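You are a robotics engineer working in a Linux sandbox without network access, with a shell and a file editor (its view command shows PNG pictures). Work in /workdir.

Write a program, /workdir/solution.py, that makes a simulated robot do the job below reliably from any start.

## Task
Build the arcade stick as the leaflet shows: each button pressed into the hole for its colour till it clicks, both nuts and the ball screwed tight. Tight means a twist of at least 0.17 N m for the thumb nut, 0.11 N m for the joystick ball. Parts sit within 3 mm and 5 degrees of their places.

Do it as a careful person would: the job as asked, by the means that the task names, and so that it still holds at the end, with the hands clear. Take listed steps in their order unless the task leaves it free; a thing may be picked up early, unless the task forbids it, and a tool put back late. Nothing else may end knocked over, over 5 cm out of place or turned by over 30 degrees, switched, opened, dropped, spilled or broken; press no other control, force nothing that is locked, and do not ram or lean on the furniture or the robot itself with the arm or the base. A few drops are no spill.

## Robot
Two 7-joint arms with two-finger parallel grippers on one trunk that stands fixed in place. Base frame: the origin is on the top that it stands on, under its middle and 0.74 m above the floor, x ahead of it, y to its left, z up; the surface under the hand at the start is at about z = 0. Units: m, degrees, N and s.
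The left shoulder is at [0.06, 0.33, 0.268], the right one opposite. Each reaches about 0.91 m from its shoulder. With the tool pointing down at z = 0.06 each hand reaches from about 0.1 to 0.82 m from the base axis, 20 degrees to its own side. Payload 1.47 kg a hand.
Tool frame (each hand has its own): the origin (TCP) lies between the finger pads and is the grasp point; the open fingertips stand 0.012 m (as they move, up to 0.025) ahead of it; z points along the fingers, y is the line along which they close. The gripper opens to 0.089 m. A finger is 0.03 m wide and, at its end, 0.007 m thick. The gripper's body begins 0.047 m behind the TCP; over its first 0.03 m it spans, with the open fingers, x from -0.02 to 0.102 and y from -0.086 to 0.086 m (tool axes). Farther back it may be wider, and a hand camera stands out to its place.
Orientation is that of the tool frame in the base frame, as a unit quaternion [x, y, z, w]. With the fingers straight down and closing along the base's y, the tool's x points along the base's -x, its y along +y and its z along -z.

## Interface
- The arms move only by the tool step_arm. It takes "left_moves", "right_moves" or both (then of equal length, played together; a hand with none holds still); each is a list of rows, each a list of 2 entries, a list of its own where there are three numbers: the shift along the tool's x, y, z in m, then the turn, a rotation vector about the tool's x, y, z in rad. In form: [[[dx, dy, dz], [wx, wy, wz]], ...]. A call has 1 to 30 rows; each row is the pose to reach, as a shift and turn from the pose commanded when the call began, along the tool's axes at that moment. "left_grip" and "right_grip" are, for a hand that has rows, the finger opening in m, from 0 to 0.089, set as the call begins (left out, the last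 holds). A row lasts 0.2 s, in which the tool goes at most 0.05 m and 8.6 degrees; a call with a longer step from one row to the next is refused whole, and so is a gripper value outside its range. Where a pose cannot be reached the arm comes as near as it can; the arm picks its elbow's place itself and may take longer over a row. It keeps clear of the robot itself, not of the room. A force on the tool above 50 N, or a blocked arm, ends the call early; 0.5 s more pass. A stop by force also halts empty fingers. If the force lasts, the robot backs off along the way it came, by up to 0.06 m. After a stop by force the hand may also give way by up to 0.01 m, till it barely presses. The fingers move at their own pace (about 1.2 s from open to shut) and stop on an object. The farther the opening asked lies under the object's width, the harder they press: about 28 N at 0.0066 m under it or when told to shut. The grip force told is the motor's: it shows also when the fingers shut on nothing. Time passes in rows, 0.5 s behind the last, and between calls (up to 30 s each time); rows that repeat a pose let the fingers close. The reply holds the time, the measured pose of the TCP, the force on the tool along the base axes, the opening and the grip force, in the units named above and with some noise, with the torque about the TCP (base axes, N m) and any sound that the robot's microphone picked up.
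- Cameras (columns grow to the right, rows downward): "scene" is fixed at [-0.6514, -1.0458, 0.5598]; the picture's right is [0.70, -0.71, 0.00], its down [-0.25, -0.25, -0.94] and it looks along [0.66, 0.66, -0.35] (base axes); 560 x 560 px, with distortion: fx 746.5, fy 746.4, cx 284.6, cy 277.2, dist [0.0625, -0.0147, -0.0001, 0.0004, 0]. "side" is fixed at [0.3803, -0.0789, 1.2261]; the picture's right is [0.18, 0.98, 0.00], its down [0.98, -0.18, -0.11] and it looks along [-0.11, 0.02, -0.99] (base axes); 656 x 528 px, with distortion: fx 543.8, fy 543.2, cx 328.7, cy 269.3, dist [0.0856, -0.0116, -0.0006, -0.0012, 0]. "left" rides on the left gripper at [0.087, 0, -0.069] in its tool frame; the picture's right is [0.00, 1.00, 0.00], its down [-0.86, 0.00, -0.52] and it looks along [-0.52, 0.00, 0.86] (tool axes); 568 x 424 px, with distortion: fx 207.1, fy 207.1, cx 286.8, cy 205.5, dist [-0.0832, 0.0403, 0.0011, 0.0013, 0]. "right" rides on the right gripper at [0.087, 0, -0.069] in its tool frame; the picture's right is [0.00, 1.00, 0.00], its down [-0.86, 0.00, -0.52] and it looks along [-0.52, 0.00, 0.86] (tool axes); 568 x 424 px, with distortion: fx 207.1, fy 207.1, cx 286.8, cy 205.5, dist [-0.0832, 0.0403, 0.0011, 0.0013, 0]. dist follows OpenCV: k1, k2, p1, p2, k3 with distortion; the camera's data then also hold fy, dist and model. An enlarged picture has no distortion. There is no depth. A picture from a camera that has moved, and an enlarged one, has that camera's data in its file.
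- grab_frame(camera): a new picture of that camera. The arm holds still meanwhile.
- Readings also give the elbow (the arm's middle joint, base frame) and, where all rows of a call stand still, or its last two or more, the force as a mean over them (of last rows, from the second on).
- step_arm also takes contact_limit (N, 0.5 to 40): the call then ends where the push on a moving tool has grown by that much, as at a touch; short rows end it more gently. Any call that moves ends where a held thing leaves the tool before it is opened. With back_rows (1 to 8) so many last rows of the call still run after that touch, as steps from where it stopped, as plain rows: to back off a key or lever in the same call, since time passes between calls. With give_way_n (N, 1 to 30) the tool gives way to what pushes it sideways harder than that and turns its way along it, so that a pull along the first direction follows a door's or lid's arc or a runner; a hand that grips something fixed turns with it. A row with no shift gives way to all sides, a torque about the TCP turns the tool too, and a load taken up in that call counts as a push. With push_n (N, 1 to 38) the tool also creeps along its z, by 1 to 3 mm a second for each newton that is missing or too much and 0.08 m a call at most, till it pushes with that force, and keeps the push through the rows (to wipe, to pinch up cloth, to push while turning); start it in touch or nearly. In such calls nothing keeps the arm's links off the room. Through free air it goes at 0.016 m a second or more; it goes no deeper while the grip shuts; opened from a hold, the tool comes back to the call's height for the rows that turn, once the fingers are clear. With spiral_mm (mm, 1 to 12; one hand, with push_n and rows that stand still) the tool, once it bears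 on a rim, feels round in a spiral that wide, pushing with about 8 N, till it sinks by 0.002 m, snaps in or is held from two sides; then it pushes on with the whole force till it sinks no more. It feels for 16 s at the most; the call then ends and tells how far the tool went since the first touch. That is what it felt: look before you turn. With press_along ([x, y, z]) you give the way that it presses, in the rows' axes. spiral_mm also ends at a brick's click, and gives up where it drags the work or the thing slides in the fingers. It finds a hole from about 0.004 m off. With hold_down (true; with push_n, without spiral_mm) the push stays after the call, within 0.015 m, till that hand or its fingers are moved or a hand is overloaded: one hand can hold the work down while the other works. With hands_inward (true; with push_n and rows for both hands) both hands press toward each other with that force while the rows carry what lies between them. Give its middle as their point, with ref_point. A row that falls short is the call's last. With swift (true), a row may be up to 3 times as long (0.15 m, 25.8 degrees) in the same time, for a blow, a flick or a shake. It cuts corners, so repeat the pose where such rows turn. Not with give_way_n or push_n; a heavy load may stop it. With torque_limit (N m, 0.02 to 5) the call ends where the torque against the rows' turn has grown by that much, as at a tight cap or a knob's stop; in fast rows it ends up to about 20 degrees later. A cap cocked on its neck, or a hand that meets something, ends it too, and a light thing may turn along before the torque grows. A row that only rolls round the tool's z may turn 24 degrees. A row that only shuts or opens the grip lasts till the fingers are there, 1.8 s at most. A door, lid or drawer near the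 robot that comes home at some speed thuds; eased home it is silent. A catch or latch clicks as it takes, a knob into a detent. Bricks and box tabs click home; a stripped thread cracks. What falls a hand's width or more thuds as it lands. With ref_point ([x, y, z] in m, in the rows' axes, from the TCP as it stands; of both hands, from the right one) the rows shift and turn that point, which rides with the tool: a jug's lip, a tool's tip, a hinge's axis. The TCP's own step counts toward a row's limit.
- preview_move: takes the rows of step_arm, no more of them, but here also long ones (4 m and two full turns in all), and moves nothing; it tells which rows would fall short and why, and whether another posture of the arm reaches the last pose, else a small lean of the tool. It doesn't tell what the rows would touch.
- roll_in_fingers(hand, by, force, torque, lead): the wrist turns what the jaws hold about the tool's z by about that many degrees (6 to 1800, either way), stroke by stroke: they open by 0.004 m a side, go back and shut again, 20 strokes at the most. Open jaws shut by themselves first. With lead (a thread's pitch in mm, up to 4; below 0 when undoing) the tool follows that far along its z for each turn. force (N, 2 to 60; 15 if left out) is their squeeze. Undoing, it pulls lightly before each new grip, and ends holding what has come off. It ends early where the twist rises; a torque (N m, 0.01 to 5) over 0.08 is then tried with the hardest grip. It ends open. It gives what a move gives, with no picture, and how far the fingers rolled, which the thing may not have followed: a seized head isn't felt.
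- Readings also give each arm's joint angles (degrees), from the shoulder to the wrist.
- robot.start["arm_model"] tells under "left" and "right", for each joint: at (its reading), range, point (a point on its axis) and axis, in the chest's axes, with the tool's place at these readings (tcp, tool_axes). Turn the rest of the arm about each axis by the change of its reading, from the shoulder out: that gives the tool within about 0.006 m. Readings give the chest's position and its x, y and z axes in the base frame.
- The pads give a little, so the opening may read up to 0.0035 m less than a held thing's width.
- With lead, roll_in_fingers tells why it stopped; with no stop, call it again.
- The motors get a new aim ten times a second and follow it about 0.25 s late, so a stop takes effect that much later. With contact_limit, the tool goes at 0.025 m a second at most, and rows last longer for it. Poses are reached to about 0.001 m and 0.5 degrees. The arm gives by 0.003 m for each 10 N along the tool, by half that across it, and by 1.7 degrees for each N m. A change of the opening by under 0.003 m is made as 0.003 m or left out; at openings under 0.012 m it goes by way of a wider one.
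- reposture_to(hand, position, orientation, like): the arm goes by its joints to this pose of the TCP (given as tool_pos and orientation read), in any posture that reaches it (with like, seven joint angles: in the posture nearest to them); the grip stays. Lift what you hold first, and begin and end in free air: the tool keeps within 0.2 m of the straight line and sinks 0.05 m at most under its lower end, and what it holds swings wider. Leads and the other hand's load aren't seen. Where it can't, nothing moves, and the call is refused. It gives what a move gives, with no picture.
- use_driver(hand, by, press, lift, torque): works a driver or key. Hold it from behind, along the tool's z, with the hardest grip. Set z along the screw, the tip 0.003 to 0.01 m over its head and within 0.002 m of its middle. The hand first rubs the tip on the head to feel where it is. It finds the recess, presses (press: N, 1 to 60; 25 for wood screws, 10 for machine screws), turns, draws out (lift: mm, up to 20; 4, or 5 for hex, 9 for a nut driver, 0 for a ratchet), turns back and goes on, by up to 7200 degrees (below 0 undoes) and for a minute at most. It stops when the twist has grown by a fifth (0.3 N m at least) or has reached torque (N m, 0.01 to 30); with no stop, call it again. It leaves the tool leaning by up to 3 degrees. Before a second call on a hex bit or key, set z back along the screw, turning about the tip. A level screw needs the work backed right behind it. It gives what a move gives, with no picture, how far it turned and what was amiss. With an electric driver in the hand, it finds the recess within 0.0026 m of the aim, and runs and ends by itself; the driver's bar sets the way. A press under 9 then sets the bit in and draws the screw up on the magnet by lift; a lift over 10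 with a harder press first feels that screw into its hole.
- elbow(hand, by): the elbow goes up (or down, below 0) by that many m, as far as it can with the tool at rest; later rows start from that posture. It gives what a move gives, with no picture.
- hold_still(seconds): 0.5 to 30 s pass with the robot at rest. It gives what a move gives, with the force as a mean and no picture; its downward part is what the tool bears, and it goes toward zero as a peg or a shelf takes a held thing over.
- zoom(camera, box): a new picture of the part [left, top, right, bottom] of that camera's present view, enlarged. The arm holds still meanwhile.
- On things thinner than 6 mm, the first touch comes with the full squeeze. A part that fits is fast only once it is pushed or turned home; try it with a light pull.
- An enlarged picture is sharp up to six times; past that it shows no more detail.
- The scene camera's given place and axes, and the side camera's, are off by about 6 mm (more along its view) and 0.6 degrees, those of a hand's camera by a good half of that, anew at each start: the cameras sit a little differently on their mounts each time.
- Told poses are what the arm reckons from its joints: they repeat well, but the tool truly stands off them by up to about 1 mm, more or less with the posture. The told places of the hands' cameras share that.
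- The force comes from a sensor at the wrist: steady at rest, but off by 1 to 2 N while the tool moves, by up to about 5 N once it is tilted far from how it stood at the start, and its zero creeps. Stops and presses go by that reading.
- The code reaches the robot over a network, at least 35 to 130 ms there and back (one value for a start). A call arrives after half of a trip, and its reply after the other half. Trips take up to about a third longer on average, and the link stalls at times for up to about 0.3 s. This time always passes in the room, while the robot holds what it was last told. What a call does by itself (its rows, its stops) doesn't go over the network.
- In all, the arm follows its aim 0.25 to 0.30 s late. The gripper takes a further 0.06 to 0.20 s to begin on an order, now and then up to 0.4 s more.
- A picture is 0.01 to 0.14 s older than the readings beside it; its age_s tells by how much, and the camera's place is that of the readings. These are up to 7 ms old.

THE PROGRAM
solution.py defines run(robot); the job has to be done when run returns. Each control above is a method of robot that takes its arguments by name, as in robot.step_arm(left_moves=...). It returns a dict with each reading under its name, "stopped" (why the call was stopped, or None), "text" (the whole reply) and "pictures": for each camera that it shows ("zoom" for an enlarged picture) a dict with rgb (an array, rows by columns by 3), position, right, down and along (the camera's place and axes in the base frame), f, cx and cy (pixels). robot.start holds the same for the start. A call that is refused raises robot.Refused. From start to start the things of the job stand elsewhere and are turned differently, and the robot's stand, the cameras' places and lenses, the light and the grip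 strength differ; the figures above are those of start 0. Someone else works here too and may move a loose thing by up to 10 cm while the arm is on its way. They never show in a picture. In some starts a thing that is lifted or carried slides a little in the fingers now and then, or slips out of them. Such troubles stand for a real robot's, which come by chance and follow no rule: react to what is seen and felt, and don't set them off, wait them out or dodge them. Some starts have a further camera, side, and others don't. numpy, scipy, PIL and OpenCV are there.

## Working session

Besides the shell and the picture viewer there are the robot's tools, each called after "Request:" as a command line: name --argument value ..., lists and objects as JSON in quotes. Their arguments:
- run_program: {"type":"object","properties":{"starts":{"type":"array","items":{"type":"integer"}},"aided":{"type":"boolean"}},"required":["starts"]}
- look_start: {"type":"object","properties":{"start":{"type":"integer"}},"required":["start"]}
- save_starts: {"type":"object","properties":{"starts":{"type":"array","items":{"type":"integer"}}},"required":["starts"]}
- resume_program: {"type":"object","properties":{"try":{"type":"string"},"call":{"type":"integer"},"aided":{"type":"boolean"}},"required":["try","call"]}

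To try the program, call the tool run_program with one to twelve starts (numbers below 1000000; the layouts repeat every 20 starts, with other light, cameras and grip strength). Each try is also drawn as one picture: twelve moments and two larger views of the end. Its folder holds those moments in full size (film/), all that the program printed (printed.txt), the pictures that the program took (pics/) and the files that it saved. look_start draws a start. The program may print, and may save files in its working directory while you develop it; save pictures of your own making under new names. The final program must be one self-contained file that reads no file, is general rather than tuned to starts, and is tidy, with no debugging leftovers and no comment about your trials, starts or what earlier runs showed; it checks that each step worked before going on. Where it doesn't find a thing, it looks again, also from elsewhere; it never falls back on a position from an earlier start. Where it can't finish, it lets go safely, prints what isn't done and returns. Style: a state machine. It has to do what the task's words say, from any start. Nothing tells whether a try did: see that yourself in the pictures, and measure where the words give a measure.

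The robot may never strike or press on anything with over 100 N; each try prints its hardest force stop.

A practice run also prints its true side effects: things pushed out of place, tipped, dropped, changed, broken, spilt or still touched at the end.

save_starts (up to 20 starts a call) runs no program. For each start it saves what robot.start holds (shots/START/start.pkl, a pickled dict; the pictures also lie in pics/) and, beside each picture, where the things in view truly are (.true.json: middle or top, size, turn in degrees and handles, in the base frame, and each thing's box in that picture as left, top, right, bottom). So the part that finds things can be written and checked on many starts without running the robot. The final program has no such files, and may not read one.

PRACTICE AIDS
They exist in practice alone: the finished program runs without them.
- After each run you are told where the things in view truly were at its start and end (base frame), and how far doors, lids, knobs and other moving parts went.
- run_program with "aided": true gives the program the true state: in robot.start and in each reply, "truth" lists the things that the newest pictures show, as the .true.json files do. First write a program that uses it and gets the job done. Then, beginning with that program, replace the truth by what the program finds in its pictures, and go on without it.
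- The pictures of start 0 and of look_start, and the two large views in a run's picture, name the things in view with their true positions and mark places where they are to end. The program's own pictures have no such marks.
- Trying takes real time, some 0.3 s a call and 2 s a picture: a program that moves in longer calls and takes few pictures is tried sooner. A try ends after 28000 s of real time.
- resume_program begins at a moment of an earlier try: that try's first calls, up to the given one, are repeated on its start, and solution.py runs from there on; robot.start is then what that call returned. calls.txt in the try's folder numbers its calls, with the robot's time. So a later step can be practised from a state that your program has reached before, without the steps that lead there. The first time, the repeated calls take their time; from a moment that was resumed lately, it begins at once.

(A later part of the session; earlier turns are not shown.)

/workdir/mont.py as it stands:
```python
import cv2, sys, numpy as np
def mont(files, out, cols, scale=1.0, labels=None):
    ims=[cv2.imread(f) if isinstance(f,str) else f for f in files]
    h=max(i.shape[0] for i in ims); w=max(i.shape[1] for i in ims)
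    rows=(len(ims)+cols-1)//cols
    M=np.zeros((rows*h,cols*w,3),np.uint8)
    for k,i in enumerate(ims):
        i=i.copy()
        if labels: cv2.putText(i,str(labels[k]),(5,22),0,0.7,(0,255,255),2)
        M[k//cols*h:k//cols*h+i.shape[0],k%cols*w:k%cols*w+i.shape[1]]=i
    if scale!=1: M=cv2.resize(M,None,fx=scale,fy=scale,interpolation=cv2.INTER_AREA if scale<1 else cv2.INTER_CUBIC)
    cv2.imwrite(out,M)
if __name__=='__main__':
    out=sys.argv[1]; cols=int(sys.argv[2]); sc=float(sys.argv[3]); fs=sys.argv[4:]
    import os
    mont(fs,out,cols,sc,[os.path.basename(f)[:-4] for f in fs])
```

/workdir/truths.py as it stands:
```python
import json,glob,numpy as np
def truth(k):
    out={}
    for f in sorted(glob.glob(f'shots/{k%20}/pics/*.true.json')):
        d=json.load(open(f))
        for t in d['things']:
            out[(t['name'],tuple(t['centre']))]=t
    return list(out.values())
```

```bash
cd /workdir && cat lg.sh; cat off.py; ls runs/034*; grep -n "TROUBLE" runs/034_start88/log.txt 2>/dev/null || ls runs | tail
```

```text
#!/bin/bash
# lg.sh run from to : log between call numbers, without picture lines
awk -v a=$2 -v b=$3 '/^#[0-9]+/{n=substr($1,2)+0} n>=a && n<=b' runs/$1/log.txt | grep -v -E "^#[0-9]+ prev [lr]$" | awk '/^#[0-9]+ (grab|zoom) [lr]$/{printf "%s%s ", $1, substr($2,1,1); next} {print}' | cut -c1-${4:-200}
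from scipy.optimize import least_squares
import json,glob,os,pickle,zlib,re,io
for f in sorted(glob.glob('src/s*.py')): exec(compile(open(f).read(),f,'exec'))
from mont import mont
from truths import truth
def bgr(rgb): return np.clip(rgb,0,255).astype(np.uint8)[...,::-1].copy()
def draw(view,pose,groups,reach=1e-3,blockers=(),s=2):
    im=cv2.resize(bgr(view.rgb),None,fx=s,fy=s,interpolation=cv2.INTER_CUBIC)
    m=match_edges(view,pose,groups,reach,blockers)
    for p,q,f in zip(view.project(pose(m.points)),m.pixels,m.found):
        cv2.circle(im,tuple(np.int32(((p+.5)*s-.5)*16)),20,(0,255,255),-1,cv2.LINE_AA,4)
        if f: cv2.circle(im,tuple(np.int32(((q+.5)*s-.5)*16)),14,(255,0,255),-1,cv2.LINE_AA,4)
    return im
def dfit(view,kind,pose,reach=1e-3,blockers=(),s=1):
    model=kind.model if isinstance(kind,Kind) else kind
    return draw(view,pose,model(pose.inverse()(view.pose.p)),reach,blockers,s)
C20={k:Pose(*v) for k,v in pickle.load(open('my/cases20.pkl','rb')).items()}
_s=pickle.load(open('shots/5/start.pkl','rb')); _chest=Pose(_s['chest position'],np.array(_s['chest axes']).T)
ch={h:Chain(_s['arm_model'][h],_chest) for h in('left','right')}
_P={}
def rpic(run,n):
    if run not in _P: _P[run]=pickle.load(open(f'runs/{run}/pics.pkl','rb'))
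    p=dict(_P[run][n]); f=glob.glob(f'runs/{run}/p{n:04d}.*')[0]; p['rgb']=cv2.imread(f)[...,::-1].copy(); return p
def cal(run):
    c,p=pickle.load(open(f'runs/{run}/cal.pkl','rb')); return {h:c[h][0] for h in c},{h:c[h][1] for h in c},Pose(*p)
def cview(run,n):
    M,G,_=cal(run); p=rpic(run,n); return View(p,p['width'],M[p['hand']],G[p['hand']])
def mm(p): return np.round(np.asarray(p)*1e3,2)
def show(T): return f'{mm(T.p)} yaw {T.yaw:.2f} tilt {T.tilt:.2f}'
np.set_printoptions(suppress=True,linewidth=170)
def dims(make,p0,views,pose,free=(1,1,.3),reach=(3,2,1.2,.8),prior=3.):
    """fit shape parameters p (mm) and the place; make(p) -> model"""
    x=np.r_[p0,0,0,0].astype(float); n=len(p0); x0=x.copy()
    for r in reach:
        P=pose.shifted(x[n:]*MM); eyes=[P.inverse()(v.pose.p) for v in views]
        ms=[match_edges(v,P,make(x[:n])(e),r*MM) for v,e in zip(views,eyes)]
        def err(y):
            Q=pose.shifted(y[n:]*MM); out=[]
            for v,e,m in zip(views,eyes,ms):
                pts=np.concatenate([g.points for g in make(y[:n])(e)])
                if len(pts)<=m.index.max(): return np.full(N,1e3)
                out.append((np.sum((v.project(Q(pts[m.index]))-m.pixels)*m.normals,1)/m.scale*1e3)[m.found]/.1)
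            return np.concatenate(out+[(y[:n]-x0[:n])/prior,y[n:]/np.array(free)/3])
        N=sum(m.found.sum() for m in ms)+len(x)
        x=least_squares(err,x,loss='soft_l1',diff_step=None).x
    return x[:n].round(2),pose.shifted(x[n:]*MM),np.median(np.abs(err(x)))*.1
class Fake:
    class Refused(Exception): pass
def job_at(run,n):
    st=pickle.loads(zlib.decompress(open(sorted(glob.glob('runs/*_start'+run.split('_start')[1]+'/start.pkl'))[-1],'rb').read())); r=Fake(); r.start=st
    class L(pickle.Unpickler):
        def persistent_load(s,i):
            return {'kind':lambda:next(k for k in KIT if k.name==i[1]),'g':lambda:globals()[i[1]],'robot':lambda:r,'none':lambda:None,'reply':lambda:st,'lens':lambda:View(st['pictures'][i[1]],OPEN),'grid':lambda:Scene([]).grid}[i[0]]()
    return L(io.BytesIO(zlib.decompress(open(f'runs/{run}/state{n:04d}.pkl','rb').read()))).load()
runs/034_start85:
cal.pkl
calls.txt
film
film.png
log.txt
p0005.jpg
p0007.jpg
p0009.jpg
p0011.jpg
p0013.jpg
p0015.jpg
p0020.jpg
p0022.jpg
p0024.jpg
p0026.jpg
p0028.jpg
p0030.jpg
p0031.jpg
p0032.jpg
p0033.jpg
p0034.jpg
p0035.jpg
p0036.jpg
p0037.jpg
p0038.jpg
p0039.jpg
p0041.jpg
p0042.jpg
p0043.jpg
p0044.jpg
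p0045.jpg
p0046.jpg
p0047.jpg
p0048.jpg
p0050.jpg
p0051.jpg
p0052.jpg
p0053.jpg
p0054.jpg
p0056.jpg
p0057.jpg
p0059.jpg
p0060.jpg
p0062.jpg
p0063.jpg
p0064.jpg
p0065.jpg
p0067.jpg
p0068.jpg
p0070.jpg
p0071.jpg
p0072.jpg
p0075.jpg
p0077.jpg
p0078.jpg
p0079.jpg
p0080.jpg
p0082.jpg
p0084.jpg
p0085.jpg
p0087.jpg
p0088.jpg
p0093.jpg
p0094.jpg
p0096.jpg
p0100.jpg
p0106.jpg
p0107.jpg
p0112.jpg
p0120.jpg
p0121.jpg
p0122.jpg
p0123.jpg
p0125.jpg
p0129.jpg
p0133.jpg
p0134.jpg
p0139.jpg
p0140.jpg
p0145.jpg
p0146.jpg
p0158.jpg
p0159.jpg
p0160.jpg
p0161.jpg
p0169.jpg
p0170.jpg
p0175.jpg
p0176.jpg
p0177.jpg
p0178.jpg
p0184.jpg
p0185.jpg
p0187.jpg
p0191.jpg
p0196.jpg
p0197.jpg
p0202.jpg
p0210.jpg
p0212.jpg
p0213.jpg
p0214.jpg
p0220.jpg
p0221.jpg
p0223.jpg
p0227.jpg
p0235.jpg
p0236.jpg
p0237.jpg
p0238.jpg
p0239.jpg
p0240.jpg
p0245.jpg
p0246.jpg
p0248.jpg
p0252.jpg
p0262.jpg
p0263.jpg
p0264.jpg
p0265.jpg
p0266.jpg
p0272.jpg
p0274.jpg
p0275.jpg
p0276.jpg
p0282.jpg
p0283.jpg
p0285.jpg
p0289.jpg
p0293.jpg
p0294.jpg
p0295.jpg
p0298.jpg
p0299.jpg
p0300.jpg
p0312.jpg
p0320.jpg
p0321.jpg
p0323.jpg
p0327.jpg
p0337.jpg
p0338.jpg
p0349.jpg
p0357.jpg
p0365.jpg
p0373.jpg
p0381.jpg
p0386.jpg
p0395.jpg
p0396.jpg
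p0398.jpg
p0402.jpg
p0407.jpg
p0408.jpg
p0418.jpg
p0429.jpg
p0440.jpg
p0451.jpg
p0462.jpg
p0467.jpg
p0474.jpg
p0475.jpg
p0477.jpg
p0481.jpg
p0485.jpg
p0486.jpg
p0497.jpg
p0505.jpg
p0506.jpg
p0507.jpg
p0509.jpg
p0513.jpg
p0517.jpg
p0518.jpg
p0529.jpg
p0536.jpg
p0537.jpg
p0538.jpg
p0540.jpg
p0544.jpg
p0549.jpg
p0550.jpg
p0561.jpg
p0568.jpg
p0569.jpg
p0570.jpg
p0571.jpg
p0572.jpg
p0573.jpg
p0575.jpg
p0579.jpg
p0584.jpg
p0585.jpg
p0596.jpg
p0603.jpg
p0604.jpg
p0606.jpg
p0610.jpg
p0615.jpg
p0616.jpg
p0625.jpg
p0632.jpg
p0633.jpg
p0634.jpg
p0636.jpg
p0641.jpg
p0642.jpg
p0643.jpg
p0658.jpg
p0659.jpg
p0660.jpg
p0662.jpg
p0668.jpg
p0669.jpg
p0670.jpg
p0678.jpg
p0679.jpg
p0681.jpg
p0688.jpg
p0689.jpg
p0690.jpg
p0694.jpg
p0695.jpg
p0696.jpg
p0698.jpg
p0703.jpg
p0704.jpg
p0705.jpg
p0734.jpg
p0735.jpg
p0736.jpg
p0737.jpg
p0738.jpg
p0747.jpg
p0748.jpg
p0749.jpg
p0751.jpg
pics
pics.pkl
printed.txt
solution.py
start.pkl
state0088.pkl
state0096.pkl
state0100.pkl
state0104.pkl
state0108.pkl
state0112.pkl
state0125.pkl
state0129.pkl
state0131.pkl
state0135.pkl
state0136.pkl
state0137.pkl
state0141.pkl
state0142.pkl
state0143.pkl
state0147.pkl
state0148.pkl
state0149.pkl
state0154.pkl
state0161.pkl
state0170.pkl
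state0171.pkl
state0178.pkl
state0187.pkl
state0191.pkl
state0194.pkl
state0198.pkl
state0202.pkl
state0223.pkl
state0227.pkl
state0229.pkl
state0231.pkl
state0240.pkl
state0248.pkl
state0252.pkl
state0257.pkl
state0266.pkl
state0285.pkl
state0289.pkl
state0291.pkl
state0312.pkl
state0323.pkl
state0327.pkl
state0335.pkl
state0339.pkl
state0342.pkl
state0346.pkl
state0386.pkl
state0398.pkl
state0402.pkl
state0405.pkl
state0409.pkl
state0410.pkl
state0414.pkl
state0467.pkl
state0477.pkl
state0481.pkl
state0483.pkl
state0487.pkl
state0488.pkl
state0497.pkl
state0509.pkl
state0513.pkl
state0515.pkl
state0519.pkl
state0520.pkl
state0529.pkl
state0540.pkl
state0544.pkl
state0547.pkl
state0551.pkl
state0552.pkl
state0561.pkl
state0575.pkl
state0579.pkl
state0582.pkl
state0586.pkl
state0587.pkl
state0596.pkl
state0606.pkl
state0610.pkl
state0613.pkl
state0617.pkl
state0618.pkl
state0625.pkl
state0636.pkl
state0637.pkl
state0643.pkl
state0649.pkl
state0650.pkl
state0662.pkl
state0663.pkl
state0670.pkl
state0673.pkl
state0674.pkl
state0681.pkl
state0682.pkl
state0683.pkl
state0690.pkl
state0698.pkl
state0699.pkl
state0705.pkl
state0711.pkl
state0712.pkl
state0720.pkl
state0721.pkl
state0728.pkl
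state0729.pkl
state0739.pkl
state0740.pkl
state0751.pkl

runs/034_start86:
cal.pkl
calls.txt
film
film.png
log.txt
p0005.jpg
p0007.jpg
p0009.jpg
p0011.jpg
p0013.jpg
p0015.jpg
p0018.jpg
p0020.jpg
p0022.jpg
p0024.jpg
p0026.jpg
p0030.jpg
p0031.jpg
p0032.jpg
p0033.jpg
p0034.jpg
p0035.jpg
p0036.jpg
p0037.jpg
p0038.jpg
p0039.jpg
p0040.jpg
p0041.jpg
p0042.jpg
p0043.jpg
p0044.jpg
p0045.jpg
p0047.jpg
p0048.jpg
p0049.jpg
p0050.jpg
p0051.jpg
p0053.jpg
p0054.jpg
p0055.jpg
p0056.jpg
p0057.jpg
p0058.jpg
p0060.jpg
p0061.jpg
p0062.jpg
p0063.jpg
p0064.jpg
p0067.jpg
p0068.jpg
p0069.jpg
p0070.jpg
p0072.jpg
p0074.jpg
p0075.jpg
p0077.jpg
p0078.jpg
p0080.jpg
p0082.jpg
p0083.jpg
p0085.jpg
p0087.jpg
p0092.jpg
p0093.jpg
p0094.jpg
p0096.jpg
p0100.jpg
p0110.jpg
p0111.jpg
p0116.jpg
p0123.jpg
p0124.jpg
p0126.jpg
p0130.jpg
p0141.jpg
p0142.jpg
p0147.jpg
p0157.jpg
p0159.jpg
p0160.jpg
p0161.jpg
p0167.jpg
p0168.jpg
p0169.jpg
p0170.jpg
p0172.jpg
p0176.jpg
p0181.jpg
p0182.jpg
p0183.jpg
p0186.jpg
p0187.jpg
p0188.jpg
p0200.jpg
p0207.jpg
p0208.jpg
p0209.jpg
p0210.jpg
p0212.jpg
p0216.jpg
p0222.jpg
p0223.jpg
p0232.jpg
p0240.jpg
p0248.jpg
p0256.jpg
p0264.jpg
p0269.jpg
p0276.jpg
p0277.jpg
p0279.jpg
p0283.jpg
p0289.jpg
p0290.jpg
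p0299.jpg
p0307.jpg
p0316.jpg
p0325.jpg
p0333.jpg
p0338.jpg
p0344.jpg
p0345.jpg
p0346.jpg
p0347.jpg
p0348.jpg
p0350.jpg
p0354.jpg
p0362.jpg
p0363.jpg
p0364.jpg
p0365.jpg
p0370.jpg
p0371.jpg
p0372.jpg
p0373.jpg
p0375.jpg
p0381.jpg
p0382.jpg
p0383.jpg
p0384.jpg
p0388.jpg
p0389.jpg
p0390.jpg
p0391.jpg
p0393.jpg
p0397.jpg
p0418.jpg
p0419.jpg
p0420.jpg
p0425.jpg
p0426.jpg
p0427.jpg
p0428.jpg
p0429.jpg
p0430.jpg
p0431.jpg
p0433.jpg
p0437.jpg
p0447.jpg
p0448.jpg
p0449.jpg
p0450.jpg
p0455.jpg
p0456.jpg
p0458.jpg
p0462.jpg
p0467.jpg
p0468.jpg
p0479.jpg
p0486.jpg
p0487.jpg
p0488.jpg
p0489.jpg
p0491.jpg
p0495.jpg
p0500.jpg
p0501.jpg
p0512.jpg
p0516.jpg
p0517.jpg
p0522.jpg
p0523.jpg
p0524.jpg
p0525.jpg
p0527.jpg
p0531.jpg
p0536.jpg
p0537.jpg
p0548.jpg
p0556.jpg
p0557.jpg
p0558.jpg
p0560.jpg
p0564.jpg
p0569.jpg
p0570.jpg
p0583.jpg
p0590.jpg
p0591.jpg
p0592.jpg
p0593.jpg
p0594.jpg
p0596.jpg
p0600.jpg
p0605.jpg
p0606.jpg
p0615.jpg
p0623.jpg
p0624.jpg
p0626.jpg
p0630.jpg
p0639.jpg
p0640.jpg
p0641.jpg
p0642.jpg
p0647.jpg
p0648.jpg
p0650.jpg
p0654.jpg
p0659.jpg
p0660.jpg
p0667.jpg
p0674.jpg
p0675.jpg
p0677.jpg
p0681.jpg
p0686.jpg
p0687.jpg
p0698.jpg
p0702.jpg
p0703.jpg
p0708.jpg
p0709.jpg
p0710.jpg
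p0712.jpg
p0716.jpg
p0721.jpg
p0722.jpg
p0733.jpg
p0740.jpg
p0741.jpg
p0742.jpg
p0743.jpg
p0745.jpg
p0749.jpg
p0754.jpg
p0755.jpg
p0762.jpg
p0768.jpg
p0769.jpg
p0770.jpg
p0772.jpg
p0776.jpg
p0781.jpg
p0782.jpg
p0787.jpg
p0794.jpg
p0795.jpg
p0797.jpg
p0801.jpg
p0806.jpg
p0807.jpg
p0810.jpg
p0811.jpg
p0816.jpg
p0823.jpg
p0824.jpg
p0826.jpg
p0830.jpg
p0835.jpg
p0836.jpg
p0845.jpg
p0853.jpg
p0861.jpg
p0868.jpg
pics
pics.pkl
printed.txt
solution.py
start.pkl
state0087.pkl
state0096.pkl
state0100.pkl
state0108.pkl
state0112.pkl
state0116.pkl
state0126.pkl
state0130.pkl
state0139.pkl
state0143.pkl
state0147.pkl
state0151.pkl
state0152.pkl
state0172.pkl
state0176.pkl
state0179.pkl
state0200.pkl
state0212.pkl
state0216.pkl
state0220.pkl
state0224.pkl
state0225.pkl
state0229.pkl
state0269.pkl
state0279.pkl
state0283.pkl
state0287.pkl
state0291.pkl
state0292.pkl
state0296.pkl
state0338.pkl
state0350.pkl
state0354.pkl
state0356.pkl
state0358.pkl
state0365.pkl
state0375.pkl
state0376.pkl
state0377.pkl
state0384.pkl
state0393.pkl
state0397.pkl
state0401.pkl
state0402.pkl
state0407.pkl
state0408.pkl
state0410.pkl
state0414.pkl
state0420.pkl
state0433.pkl
state0437.pkl
state0443.pkl
state0450.pkl
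state0458.pkl
state0462.pkl
state0465.pkl
state0469.pkl
state0470.pkl
state0479.pkl
state0491.pkl
state0495.pkl
state0498.pkl
state0502.pkl
state0503.pkl
state0517.pkl
state0527.pkl
state0531.pkl
state0534.pkl
state0538.pkl
state0539.pkl
state0548.pkl
state0560.pkl
state0564.pkl
state0567.pkl
state0571.pkl
state0572.pkl
state0583.pkl
state0596.pkl
state0600.pkl
state0603.pkl
state0607.pkl
state0608.pkl
state0615.pkl
state0626.pkl
state0630.pkl
state0635.pkl
state0642.pkl
state0650.pkl
state0654.pkl
state0657.pkl
state0661.pkl
state0662.pkl
state0667.pkl
state0677.pkl
state0681.pkl
state0684.pkl
state0688.pkl
state0689.pkl
state0703.pkl
state0712.pkl
state0716.pkl
state0719.pkl
state0723.pkl
state0724.pkl
state0733.pkl
state0745.pkl
state0749.pkl
state0752.pkl
state0756.pkl
state0757.pkl
state0762.pkl
state0772.pkl
state0776.pkl
state0779.pkl
state0783.pkl
state0787.pkl
state0797.pkl
state0801.pkl
state0804.pkl
state0812.pkl
state0816.pkl
state0826.pkl
state0830.pkl
state0833.pkl
state0837.pkl
state0838.pkl
state0842.pkl
state0868.pkl

runs/034_start88:
cal.pkl
calls.txt
film
film.png
log.txt
p0005.jpg
p0007.jpg
p0009.jpg
p0011.jpg
p0013.jpg
p0015.jpg
p0018.jpg
p0020.jpg
p0022.jpg
p0024.jpg
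p0026.jpg
p0030.jpg
p0031.jpg
p0032.jpg
p0033.jpg
p0034.jpg
p0035.jpg
p0036.jpg
p0037.jpg
p0038.jpg
p0039.jpg
p0040.jpg
p0041.jpg
p0042.jpg
p0044.jpg
p0045.jpg
p0046.jpg
p0047.jpg
p0048.jpg
p0049.jpg
p0050.jpg
p0052.jpg
p0053.jpg
p0054.jpg
p0056.jpg
p0057.jpg
p0058.jpg
p0061.jpg
p0062.jpg
p0063.jpg
p0065.jpg
p0066.jpg
p0068.jpg
p0069.jpg
p0070.jpg
p0071.jpg
p0072.jpg
p0073.jpg
p0075.jpg
p0076.jpg
p0077.jpg
p0078.jpg
p0079.jpg
p0081.jpg
p0082.jpg
p0084.jpg
p0085.jpg
p0087.jpg
p0088.jpg
p0089.jpg
p0091.jpg
p0092.jpg
p0097.jpg
p0098.jpg
p0100.jpg
p0104.jpg
p0109.jpg
p0110.jpg
p0115.jpg
p0122.jpg
p0123.jpg
p0125.jpg
p0129.jpg
p0133.jpg
p0134.jpg
p0139.jpg
p0140.jpg
p0145.jpg
p0146.jpg
p0151.jpg
p0158.jpg
p0160.jpg
p0161.jpg
p0162.jpg
p0168.jpg
p0169.jpg
p0170.jpg
p0172.jpg
p0176.jpg
p0181.jpg
p0182.jpg
p0183.jpg
p0186.jpg
p0187.jpg
p0188.jpg
p0200.jpg
p0207.jpg
p0208.jpg
p0209.jpg
p0210.jpg
p0212.jpg
p0216.jpg
p0221.jpg
p0222.jpg
p0233.jpg
p0234.jpg
p0235.jpg
p0236.jpg
p0241.jpg
p0242.jpg
p0243.jpg
p0244.jpg
p0252.jpg
p0253.jpg
p0254.jpg
p0255.jpg
p0256.jpg
p0257.jpg
p0259.jpg
p0263.jpg
p0268.jpg
p0269.jpg
p0276.jpg
p0277.jpg
p0288.jpg
p0294.jpg
p0295.jpg
p0296.jpg
p0300.jpg
p0301.jpg
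p0302.jpg
p0303.jpg
p0307.jpg
p0308.jpg
p0315.jpg
p0316.jpg
p0317.jpg
p0318.jpg
p0320.jpg
p0324.jpg
p0329.jpg
p0330.jpg
p0341.jpg
p0342.jpg
p0343.jpg
p0344.jpg
p0349.jpg
p0350.jpg
p0351.jpg
p0353.jpg
p0357.jpg
p0361.jpg
p0362.jpg
p0373.jpg
p0374.jpg
p0375.jpg
p0376.jpg
p0381.jpg
p0382.jpg
p0383.jpg
p0385.jpg
p0394.jpg
p0395.jpg
p0396.jpg
p0397.jpg
p0402.jpg
p0403.jpg
p0404.jpg
p0405.jpg
p0407.jpg
p0416.jpg
p0417.jpg
p0418.jpg
p0419.jpg
p0424.jpg
p0425.jpg
p0426.jpg
p0427.jpg
p0429.jpg
p0438.jpg
p0439.jpg
p0440.jpg
p0441.jpg
p0442.jpg
p0447.jpg
p0448.jpg
p0450.jpg
p0462.jpg
p0463.jpg
p0464.jpg
p0465.jpg
p0466.jpg
pics
pics.pkl
printed.txt
solution.py
start.pkl
state0092.pkl
state0100.pkl
state0104.pkl
state0107.pkl
state0111.pkl
state0115.pkl
state0125.pkl
state0129.pkl
state0131.pkl
state0135.pkl
state0136.pkl
state0137.pkl
state0141.pkl
state0142.pkl
state0143.pkl
state0147.pkl
state0151.pkl
state0172.pkl
state0176.pkl
state0179.pkl
state0200.pkl
state0212.pkl
state0216.pkl
state0219.pkl
state0223.pkl
state0226.pkl
state0229.pkl
state0236.pkl
state0245.pkl
state0246.pkl
state0259.pkl
state0263.pkl
state0266.pkl
state0270.pkl
state0273.pkl
state0274.pkl
state0278.pkl
state0281.pkl
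state0288.pkl
state0290.pkl
state0308.pkl
state0320.pkl
state0324.pkl
state0327.pkl
state0331.pkl
state0334.pkl
state0337.pkl
state0344.pkl
state0353.pkl
state0357.pkl
state0359.pkl
state0363.pkl
state0366.pkl
state0369.pkl
state0376.pkl
state0385.pkl
state0388.pkl
state0390.pkl
state0397.pkl
state0407.pkl
state0410.pkl
state0412.pkl
state0419.pkl
state0429.pkl
state0432.pkl
state0434.pkl
state0442.pkl
state0450.pkl
state0453.pkl
state0455.pkl
state0466.pkl

runs/034_start89:
cal.pkl
calls.txt
film
film.png
log.txt
p0005.jpg
p0007.jpg
p0009.jpg
p0011.jpg
p0013.jpg
p0015.jpg
p0020.jpg
p0022.jpg
p0024.jpg
p0026.jpg
p0028.jpg
p0030.jpg
p0031.jpg
p0032.jpg
p0033.jpg
p0034.jpg
p0036.jpg
p0037.jpg
p0038.jpg
p0039.jpg
p0040.jpg
p0041.jpg
p0043.jpg
p0044.jpg
p0045.jpg
p0046.jpg
p0047.jpg
p0049.jpg
p0050.jpg
p0051.jpg
p0052.jpg
p0053.jpg
p0054.jpg
p0055.jpg
p0056.jpg
p0058.jpg
p0059.jpg
p0060.jpg
p0062.jpg
p0063.jpg
p0064.jpg
p0066.jpg
p0068.jpg
p0071.jpg
p0072.jpg
p0073.jpg
p0075.jpg
p0076.jpg
p0077.jpg
p0079.jpg
p0080.jpg
p0081.jpg
p0082.jpg
p0084.jpg
p0090.jpg
p0091.jpg
p0092.jpg
p0094.jpg
p0098.jpg
p0103.jpg
p0104.jpg
p0109.jpg
p0116.jpg
p0117.jpg
p0118.jpg
p0119.jpg
p0121.jpg
p0125.jpg
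p0130.jpg
p0131.jpg
p0136.jpg
p0144.jpg
p0146.jpg
p0147.jpg
p0148.jpg
p0154.jpg
p0155.jpg
p0156.jpg
p0157.jpg
p0158.jpg
p0159.jpg
p0160.jpg
p0161.jpg
p0163.jpg
p0167.jpg
p0171.jpg
p0172.jpg
p0173.jpg
p0176.jpg
p0177.jpg
p0178.jpg
p0190.jpg
p0198.jpg
p0199.jpg
p0200.jpg
p0202.jpg
p0206.jpg
p0211.jpg
p0212.jpg
p0223.jpg
p0231.jpg
p0239.jpg
p0247.jpg
p0255.jpg
p0260.jpg
p0264.jpg
p0265.jpg
p0270.jpg
p0271.jpg
p0272.jpg
p0273.jpg
p0275.jpg
p0279.jpg
p0284.jpg
p0285.jpg
p0297.jpg
p0308.jpg
p0319.jpg
p0330.jpg
p0341.jpg
p0349.jpg
p0353.jpg
p0354.jpg
p0358.jpg
p0359.jpg
p0360.jpg
p0362.jpg
p0366.jpg
p0370.jpg
p0371.jpg
p0380.jpg
p0387.jpg
p0388.jpg
p0389.jpg
p0390.jpg
p0392.jpg
p0396.jpg
p0401.jpg
p0402.jpg
p0413.jpg
p0420.jpg
p0421.jpg
p0422.jpg
p0423.jpg
p0424.jpg
p0425.jpg
p0426.jpg
p0428.jpg
p0432.jpg
p0437.jpg
p0438.jpg
p0447.jpg
p0454.jpg
p0455.jpg
p0457.jpg
p0461.jpg
p0466.jpg
p0467.jpg
p0478.jpg
p0485.jpg
p0486.jpg
p0487.jpg
p0488.jpg
p0490.jpg
p0494.jpg
p0499.jpg
p0500.jpg
p0511.jpg
p0515.jpg
p0517.jpg
p0519.jpg
p0520.jpg
p0522.jpg
p0524.jpg
p0526.jpg
p0527.jpg
p0528.jpg
p0530.jpg
p0532.jpg
p0535.jpg
p0537.jpg
p0538.jpg
p0539.jpg
p0540.jpg
p0542.jpg
p0543.jpg
p0544.jpg
p0545.jpg
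p0547.jpg
p0548.jpg
p0551.jpg
p0552.jpg
p0553.jpg
p0555.jpg
p0556.jpg
p0557.jpg
p0559.jpg
p0560.jpg
p0561.jpg
p0563.jpg
p0565.jpg
p0567.jpg
p0569.jpg
p0570.jpg
p0572.jpg
p0573.jpg
p0578.jpg
p0579.jpg
p0580.jpg
p0582.jpg
p0586.jpg
p0595.jpg
p0596.jpg
p0597.jpg
p0598.jpg
p0603.jpg
p0604.jpg
p0605.jpg
p0606.jpg
p0608.jpg
p0612.jpg
p0620.jpg
p0621.jpg
p0622.jpg
p0627.jpg
p0628.jpg
p0629.jpg
p0631.jpg
p0635.jpg
p0640.jpg
p0641.jpg
p0652.jpg
p0659.jpg
p0660.jpg
p0700.jpg
p0701.jpg
p0702.jpg
p0703.jpg
p0704.jpg
p0705.jpg
p0706.jpg
p0707.jpg
p0709.jpg
p0720.jpg
p0721.jpg
p0722.jpg
p0723.jpg
p0725.jpg
p0727.jpg
p0729.jpg
p0731.jpg
p0733.jpg
p0734.jpg
p0736.jpg
p0738.jpg
p0741.jpg
p0742.jpg
p0747.jpg
p0748.jpg
p0749.jpg
p0750.jpg
p0751.jpg
p0753.jpg
p0757.jpg
p0767.jpg
p0768.jpg
p0773.jpg
p0774.jpg
p0776.jpg
p0780.jpg
p0788.jpg
p0789.jpg
p0790.jpg
p0795.jpg
p0796.jpg
p0798.jpg
p0802.jpg
p0806.jpg
p0807.jpg
p0816.jpg
p0823.jpg
p0824.jpg
p0825.jpg
p0827.jpg
p0831.jpg
p0840.jpg
p0841.jpg
p0842.jpg
p0847.jpg
p0848.jpg
p0849.jpg
p0851.jpg
p0855.jpg
p0860.jpg
p0861.jpg
p0870.jpg
p0877.jpg
p0878.jpg
p0879.jpg
p0881.jpg
p0885.jpg
p0890.jpg
p0891.jpg
p0898.jpg
p0904.jpg
p0905.jpg
p0907.jpg
p0911.jpg
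p0916.jpg
p0917.jpg
p0922.jpg
p0929.jpg
p0930.jpg
p0932.jpg
p0936.jpg
p0941.jpg
p0942.jpg
p0945.jpg
p0946.jpg
p0951.jpg
p0958.jpg
p0959.jpg
p0960.jpg
p0962.jpg
p0966.jpg
p0976.jpg
p0977.jpg
p0986.jpg
p0994.jpg
p1002.jpg
p1009.jpg
pics
pics.pkl
printed.txt
solution.py
start.pkl
state0084.pkl
state0094.pkl
state0098.pkl
state0101.pkl
state0105.pkl
state0109.pkl
state0121.pkl
state0125.pkl
state0128.pkl
state0132.pkl
state0136.pkl
state0163.pkl
state0167.pkl
state0169.pkl
state0190.pkl
state0202.pkl
state0206.pkl
state0209.pkl
state0213.pkl
state0216.pkl
state0220.pkl
state0265.pkl
state0275.pkl
state0279.pkl
state0282.pkl
state0286.pkl
state0289.pkl
state0293.pkl
state0354.pkl
state0362.pkl
state0366.pkl
state0368.pkl
state0372.pkl
state0373.pkl
state0380.pkl
state0392.pkl
state0396.pkl
state0399.pkl
state0403.pkl
state0404.pkl
state0413.pkl
state0428.pkl
state0432.pkl
state0435.pkl
state0439.pkl
state0440.pkl
state0447.pkl
state0457.pkl
state0461.pkl
state0464.pkl
state0468.pkl
state0469.pkl
state0478.pkl
state0490.pkl
state0494.pkl
state0497.pkl
state0501.pkl
state0504.pkl
state0511.pkl
state0573.pkl
state0582.pkl
state0586.pkl
state0591.pkl
state0598.pkl
state0608.pkl
state0612.pkl
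state0614.pkl
state0616.pkl
state0622.pkl
state0631.pkl
state0635.pkl
state0638.pkl
state0642.pkl
state0645.pkl
state0652.pkl
state0660.pkl
state0661.pkl
state0670.pkl
state0671.pkl
state0678.pkl
state0679.pkl
state0686.pkl
state0687.pkl
state0694.pkl
state0695.pkl
state0709.pkl
state0710.pkl
state0711.pkl
state0742.pkl
state0753.pkl
state0757.pkl
state0758.pkl
state0763.pkl
state0768.pkl
state0776.pkl
state0780.pkl
state0782.pkl
state0784.pkl
state0790.pkl
state0798.pkl
state0802.pkl
state0804.pkl
state0808.pkl
state0809.pkl
state0816.pkl
state0827.pkl
state0831.pkl
state0836.pkl
state0842.pkl
state0851.pkl
state0855.pkl
state0858.pkl
state0862.pkl
state0863.pkl
state0870.pkl
state0881.pkl
state0885.pkl
state0888.pkl
state0892.pkl
state0893.pkl
state0898.pkl
state0907.pkl
state0911.pkl
state0914.pkl
state0918.pkl
state0922.pkl
state0932.pkl
state0936.pkl
state0939.pkl
state0947.pkl
state0951.pkl
state0962.pkl
state0966.pkl
state0974.pkl
state0978.pkl
state0979.pkl
state0983.pkl
state1009.pkl
190:!! TROUBLE insert the joystick stands 9.3 mm over its seat
202:!! TROUBLE insert the joystick stands 12.5 mm over its seat
325:!! TROUBLE insert the thumb nut stands 7.2 mm over its seat
352:!! TROUBLE locate the left hand was stopped short: stopped in row 2 (left hand): the force on the tool changed by as much as was asked; the commanded pose now lies on the row's line, as far along as the tool got
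396:!! TROUBLE insert the thumb nut stands 8.3 mm over its seat
420:!! TROUBLE thread the thumb nut is not on its thread
485:!! TROUBLE insert the thumb nut stands 6.8 mm over its seat
535:!! TROUBLE insert the thumb nut stands 7.8 mm over its seat
567:!! TROUBLE pick the thumb nut does not come up
599:!! TROUBLE pick the thumb nut does not come up
631:!! TROUBLE pick the thumb nut does not come up
663:!! TROUBLE pick the thumb nut does not come up
683:!! TROUBLE locate the thumb nut is not where it was
```

```bash
cd /workdir && cat src/s2_models.py
```

```text
# ---------------------------------------------------------------- what tells a part from its background
# Each contrast is higher on the part, and scaled so that a step of 1 is the weakest true edge.

TABLE_RGB = np.array([160.0, 132.0, 92.0])
HUES = {"wood": (0.17, 0.01), "grey": (0.02, 0.005), "orange": (0.44, -0.025), "red": (0.40, -0.18),
        "teal": (-0.24, 0.14), "green": (-0.04, 0.20), "navy": (-0.15, -0.03), "purple": (-0.08, -0.15)}


def chroma(rgb):
    """Warmth and greenness, which don't change with shade."""
    return rgb @ np.float32([[1, -0.5], [0, 1], [-1, -0.5]]) / (rgb.sum(axis=-1, keepdims=True) + 12)


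def hue_masks(rgb):
    nearest = np.argmin(np.linalg.norm(chroma(rgb)[..., None, :] - np.float32(list(HUES.values())), axis=-1), axis=-1)
    return {name: nearest == k for k, name in enumerate(HUES)}


def tinted(name):
    return lambda rgb: -np.linalg.norm(chroma(rgb) - HUES[name], axis=-1) / 0.04


def grey(rgb):
    return -chroma(rgb)[..., 0] / 0.02


def reddish(rgb):
    """Holds also where glare turns a flat red face pink."""
    return chroma(rgb) @ np.float32([0.5, -1]) / 0.04


def bright(rgb):
    return np.log(rgb.mean(axis=-1) + 8) / 0.06


def dark(rgb):
    return -bright(rgb)


def darkest(rgb):
    """Like dark, but blind to the edges of shadows next to a black part."""
    level = dark(rgb)
    return np.maximum(level, level.max(axis=-1, keepdims=True) - 8)


def any_change(rgb):
    """For edges that may go either way."""
    return np.concatenate([chroma(rgb) / 0.02, bright(rgb)[..., None]], axis=-1)


# ---------------------------------------------------------------- the kit
# The case and the panel share their axes: x runs from the joystick to the buttons, y toward START.

def box(x, y, length, width, z0, z1, count=12):
    return Box(*np.array([x, y, length, width, z0, z1]) * MM, count)


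def cylinder(x, y, diameter, z0, z1, count=32):
    return Cylinder(*np.array([x, y, diameter, z0, z1]) * MM, count)


SHAFT_AT = (-85, -8)
STUDS_AT = [(-122, 62), (122, -62)]
START_AT = (-35, 52)
BUTTONS_AT = [(-15, 5), (23, 20), (61, 20), (99, 14), (-15, -35), (23, -20), (61, -20), (99, -26)]
FLOOR_Z, RAIL_Z, RIM_Z, PANEL_Z, STUD_Z = 8, 11, 46, 50, 60

CASE = box(0, 0, 280, 160, 0, RIM_Z, (30, 16))
CASE_INSIDE = box(0, 0, 268, 148, FLOOR_Z, RIM_Z, (30, 16))
POSTS = [cylinder(*at, 16, FLOOR_Z, RIM_Z) for at in STUDS_AT]
RAILS = [box(40, y, 140.6, 4.7, FLOOR_Z, RAIL_Z, (20, 1)) for y in (18.5, -29.5)]
POCKET = box(*SHAFT_AT, 61.4, 61.4, FLOOR_Z, 17, 10)
POCKET_INSIDE = box(*SHAFT_AT, 55, 55, FLOOR_Z, 17, 10)


def over_the_rim(edges, eye):
    """Keeps the edges inside the case that its walls don't hide."""
    ray = eye - edges.points
    crossing = edges.points + ray * ((CASE.z1 - edges.points[:, 2]) / ray[:, 2])[:, None]
    return edges.where(CASE_INSIDE.covers(crossing, -2 * MM) & ~hidden(edges.points, eye, POSTS))


def case_model(eye):
    rim = CASE.ring(CASE.z1)
    rim.where(np.sum(rim.outward * (eye - rim.points), axis=1) < 0)
    black = [POCKET.outline(eye), POCKET_INSIDE.outline(eye, True)] + [rail.outline(eye) for rail in RAILS]
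    return ([rim.shown_by(grey), CASE_INSIDE.ring(CASE.z1, True).shown_by(bright)]
            + [over_the_rim(edges, eye).shown_by(darkest) for edges in black])


PLATE = box(0, 0, 280, 160, -4, 0, (30, 18))
HOLES = {at: cylinder(*at, size, -4, 0, int(size)) for size, places in
         ((30.2, BUTTONS_AT), (24, [START_AT]), (22, [SHAFT_AT]), (7.5, STUDS_AT)) for at in places}


def panel_model(eye):
    """The panel's frame lies in its upper face."""
    return [edges.shown_by(tinted("navy"))
            for edges in [PLATE.outline(eye)] + [hole.outline(eye, True) for hole in HOLES.values()]]


CARD = box(0, 0, 144, 76, 0, 1.6, (24, 14))
CARD_HOLES = [cylinder(x, 28, 6, 0, 1.6, 16) for x in (-62, 62)]
BLOCK = box(0, 0, 32, 16, 1.6, 13.6, (8, 4))


def board_model(eye):
    green = tinted("green")
    card = [CARD.outline(eye)] + [hole.outline(eye, True) for hole in CARD_HOLES]
    return ([edges.where(~hidden(edges.points, eye, [BLOCK])).shown_by(green) for edges in card]
            + [BLOCK.outline(eye).shown_by(lambda rgb: -green(rgb))])


BODY = box(0, 0, 54, 54, 0, 36.5, 14)
SHAFT = [cylinder(0, 0, 9, 36.5, 69), cylinder(0, 0, 6, 69, 78)]


def joystick_model(eye):
    """A black box with a thin metal top."""
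    if eye[2] < BODY.z1 + 10 * MM:
        shaft = SHAFT[0].flanks(eye)
        return ([edges.shown_by(darkest) for edges in BODY.ends(eye) + [BODY.flanks(eye)]]
                + [shaft.where(~hidden(shaft.points, eye, [BODY])).shown_by(any_change)])
    top = BODY.ring(BODY.z1)
    front = np.sum(top.outward * (eye - top.points), axis=1) > 0
    return [top.where(~front & ~hidden(top.points, eye, SHAFT)).shown_by(any_change),
            BODY.ring(BODY.z1 - 1.5 * MM).where(front).shown_by(bright),
            BODY.ring(BODY.z0).where(front).shown_by(darkest), BODY.flanks(eye).shown_by(darkest),
            SHAFT[0].flanks(eye).shown_by(any_change)]


def face_ring(solid, eye, hole=False):
    """The rim of the end that faces the eye, if that shows well."""
    z, side = (solid.z1, 1) if eye[2] > solid.z1 else (solid.z0, -1)
    shows = side * unit(eye - UP * z)[2] > 0.3
    return solid.ring(z, hole).where(np.full(solid.count, shows)).shown_by(any_change)


def round_model(solids, contrast, bore):
    """The outline of a turned part, with the mouth of its bore."""
    def model(eye):
        return silhouette(solids, eye, contrast) + [face_ring(bore, eye, True)]
    return model


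def button_solids(size):
    """The body, the flange, the cap and the sole of a button for a hole of that size."""
    return [cylinder(0, 0, size - 0.6, 4.2, 21), cylinder(0, 0, size + 3, 21, 24.4),
            cylinder(0, 0, size - 5.2, 24.4, 30), cylinder(0, 0, size - 5.4, 0.2, 0.4)]


def button_model(size, hue):
    solids = button_solids(size)
    chamfer = [cylinder(0, 0, size - 5.4, 0.3, 4.2), cylinder(0, 0, size - 3.6, 1.7, 4.2), cylinder(0, 0, size - 1.8, 3.2, 4.2)]

    def model(eye):
        facing = np.sum(solids[0].rim()[1] * eye[:2], axis=1) > 0
        rims = [face_ring(solid, eye).where(facing) for solid in (solids[1:3] if eye[2] > 15 * MM else solids[1::2])]
        return silhouette(solids, eye, tinted(hue), chamfer) + rims
    return model


NUT = cylinder(0, 0, 24.7, 4, 13, 50)
NUT_COLLAR = cylinder(0, 0, 18, 0, 4)
NUT_BORE = cylinder(0, 0, 6.6, 0, 13, 16)
SLEEVE = cylinder(0, 0, 14, 0, 30, 24)
SLEEVE_BORE = cylinder(0, 0, 10, 0, 30, 16)
WASHER = cylinder(0, 0, 38, 0, 2.5, 48)
WASHER_BORE = cylinder(0, 0, 15, 0, 2.5, 24)
BALL_RADIUS = 17.35 * MM
BALL_CENTRE = UP * 16 * MM
BALL_BORE = cylinder(0, 0, 6.5, 0, 10, 16)
BALL_HULL = [cylinder(0, 0, 34.7, 9, 23), cylinder(0, 0, 28, 4, 28), cylinder(0, 0, 17, 0, 33.4)]


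def nut_model(eye):
    """Mainly the end that faces the eye shows: its sides mirror the table."""
    if unit(eye)[2] > 0.6:
        return [face_ring(NUT, eye), face_ring(NUT_BORE, eye, True)]
    if unit(eye)[2] < -0.6:
        rim = face_ring(NUT, eye)
        return [rim.where(~hidden(rim.points, eye, [NUT_COLLAR])), face_ring(NUT_COLLAR, eye), face_ring(NUT_BORE, eye, True)]
    return silhouette([NUT, NUT_COLLAR], eye, any_change) + [face_ring(NUT_BORE, eye, True)]


def ball_model(eye):
    toward = unit(eye - BALL_CENTRE)
    across = unit(np.cross(toward, [0.6, 0.8, 0.01]))
    angle = np.arange(48)[:, None] * 2 * np.pi / 48
    outward = np.cos(angle) * across + np.sin(angle) * np.cross(toward, across)
    sine = BALL_RADIUS / np.linalg.norm(eye - BALL_CENTRE)
    points = BALL_CENTRE + BALL_RADIUS * (sine * toward + np.sqrt(1 - sine ** 2) * outward)
    return [Edges(points, np.cross(toward, outward), outward, tinted("red"), points[:, 2] > 1 * MM),
            BALL_BORE.ring(0, True).where(np.full(BALL_BORE.count, unit(eye)[2] < -0.3)).shown_by(bright)]


@dataclass(eq=False)
class Kind:
    """A kind of part. Its frame lies in its foot; lengths without a unit are in mm."""
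    name: str
    hue: str
    model: object
    hull: list  # the main solid first
    width: float = 0  # between the fingers, in the grip that seats it
    tips: float = 0  # height of the fingertips over its foot, in that grip
    girth: float = 0  # between the fingers, in a leaning grip
    waist: float = 0  # height at which that grip takes it
    symmetry: int = 15  # a turn that leaves it the same
    rests: tuple = (0,)  # heights that it is commonly found at
    lying: float = 90  # its tilt when it lies on its side

    def __post_init__(self):
        self.skin = np.concatenate([solid.skin() for solid in self.hull])
        self.middle = UP * (self.hull[0].z0 + self.hull[0].z1) / 2
        self.radius = gap(self.skin, self.middle).max()

    def resting(self, place, yaw=0.0, tilt=0.0):
        """Its pose when it rests on place."""
        R = tipped(yaw, tilt)
        return Pose(place - np.append((R @ self.middle)[:2], (self.skin @ R[2]).min()), R)

    def same_poses(self, pose):
        """The poses that can't be told from this one."""
        if self in SMALL_KINDS and 2 < pose.tilt < 178:
            pose = Pose(pose.p, tipped(heading(pose.R[:, 2]), pose.tilt))
        return [pose @ flat(0, 0, 0, yaw) for yaw in range(0, 360, self.symmetry)]


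def button_kind(name, hue, size):
    return Kind(name, hue, button_model(size, hue), button_solids(size), size - 6, 25, size + 3, 22.7, lying=84)


BOARD = Kind("board", "green", board_model, [CARD, BLOCK], 16, 4, 16, 9, symmetry=360)
JOYSTICK = Kind("joystick", "grey", joystick_model, [BODY] + SHAFT, 54, 20, 54, 22, symmetry=90)
PANEL = Kind("panel", "navy", panel_model, [PLATE], symmetry=360)
THUMB_NUT = Kind("thumb nut", "grey", nut_model, [NUT, NUT_COLLAR], 24.5, 4.5, 24.5, 8.5, rests=(0, 8))
START = button_kind("start button", "red", 24)
BUTTONS = {hue: button_kind(f"{hue} button".replace("grey", "white"), hue, 30) for hue in ("orange", "teal", "purple", "grey")}
SHAFT_SLEEVE = Kind("sleeve", "red", round_model([SLEEVE], tinted("red"), SLEEVE_BORE), [SLEEVE], 14, 15, 14, 23, rests=(0, 8))
DUST_WASHER = Kind("washer", "red", round_model([WASHER], reddish, WASHER_BORE), [WASHER], 38, -1, 38, 1.5, rests=(0, 18))
BALL = Kind("ball", "red", ball_model, BALL_HULL, 34, 8, 34, 16)
SMALL_KINDS = [THUMB_NUT, START, *BUTTONS.values(), SHAFT_SLEEVE, DUST_WASHER, BALL]
KIT = {kind: 2 if kind is THUMB_NUT or kind in BUTTONS.values() else 1 for kind in [BOARD, JOYSTICK, PANEL] + SMALL_KINDS}
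LAID_IN = (BOARD, JOYSTICK, PANEL, SHAFT_SLEEVE, DUST_WASHER)
TIGHT = {THUMB_NUT: 0.25, BALL: 0.17}  # N m, half as much again as the least that is tight


@dataclass(eq=False)
class Part:
    kind: Kind
    pose: Pose

    @property
    def body(self):
        return self.pose, self.kind.hull

    @property
    def skin(self):
        return self.pose(self.kind.skin)


def seat(kind, at, z):
    """A part in its place, in the case's frame."""
    return Part(kind, Pose(np.array([*at, z]) * MM))


def leaflet_steps(hues):
    """All parts in their seats, in the leaflet's order."""
    return ([seat(BOARD, (40, 0), RAIL_Z), seat(JOYSTICK, SHAFT_AT, FLOOR_Z), seat(PANEL, (0, 0), PANEL_Z)]
            + [seat(THUMB_NUT, at, PANEL_Z) for at in STUDS_AT]
            + [seat(START, START_AT, PANEL_Z - 21)]
            + [seat(BUTTONS[hue], at, PANEL_Z - 21) for hue, at in zip(hues, BUTTONS_AT)]
            + [seat(SHAFT_SLEEVE, SHAFT_AT, 44.5), seat(DUST_WASHER, SHAFT_AT, PANEL_Z), seat(BALL, SHAFT_AT, 78)])
```

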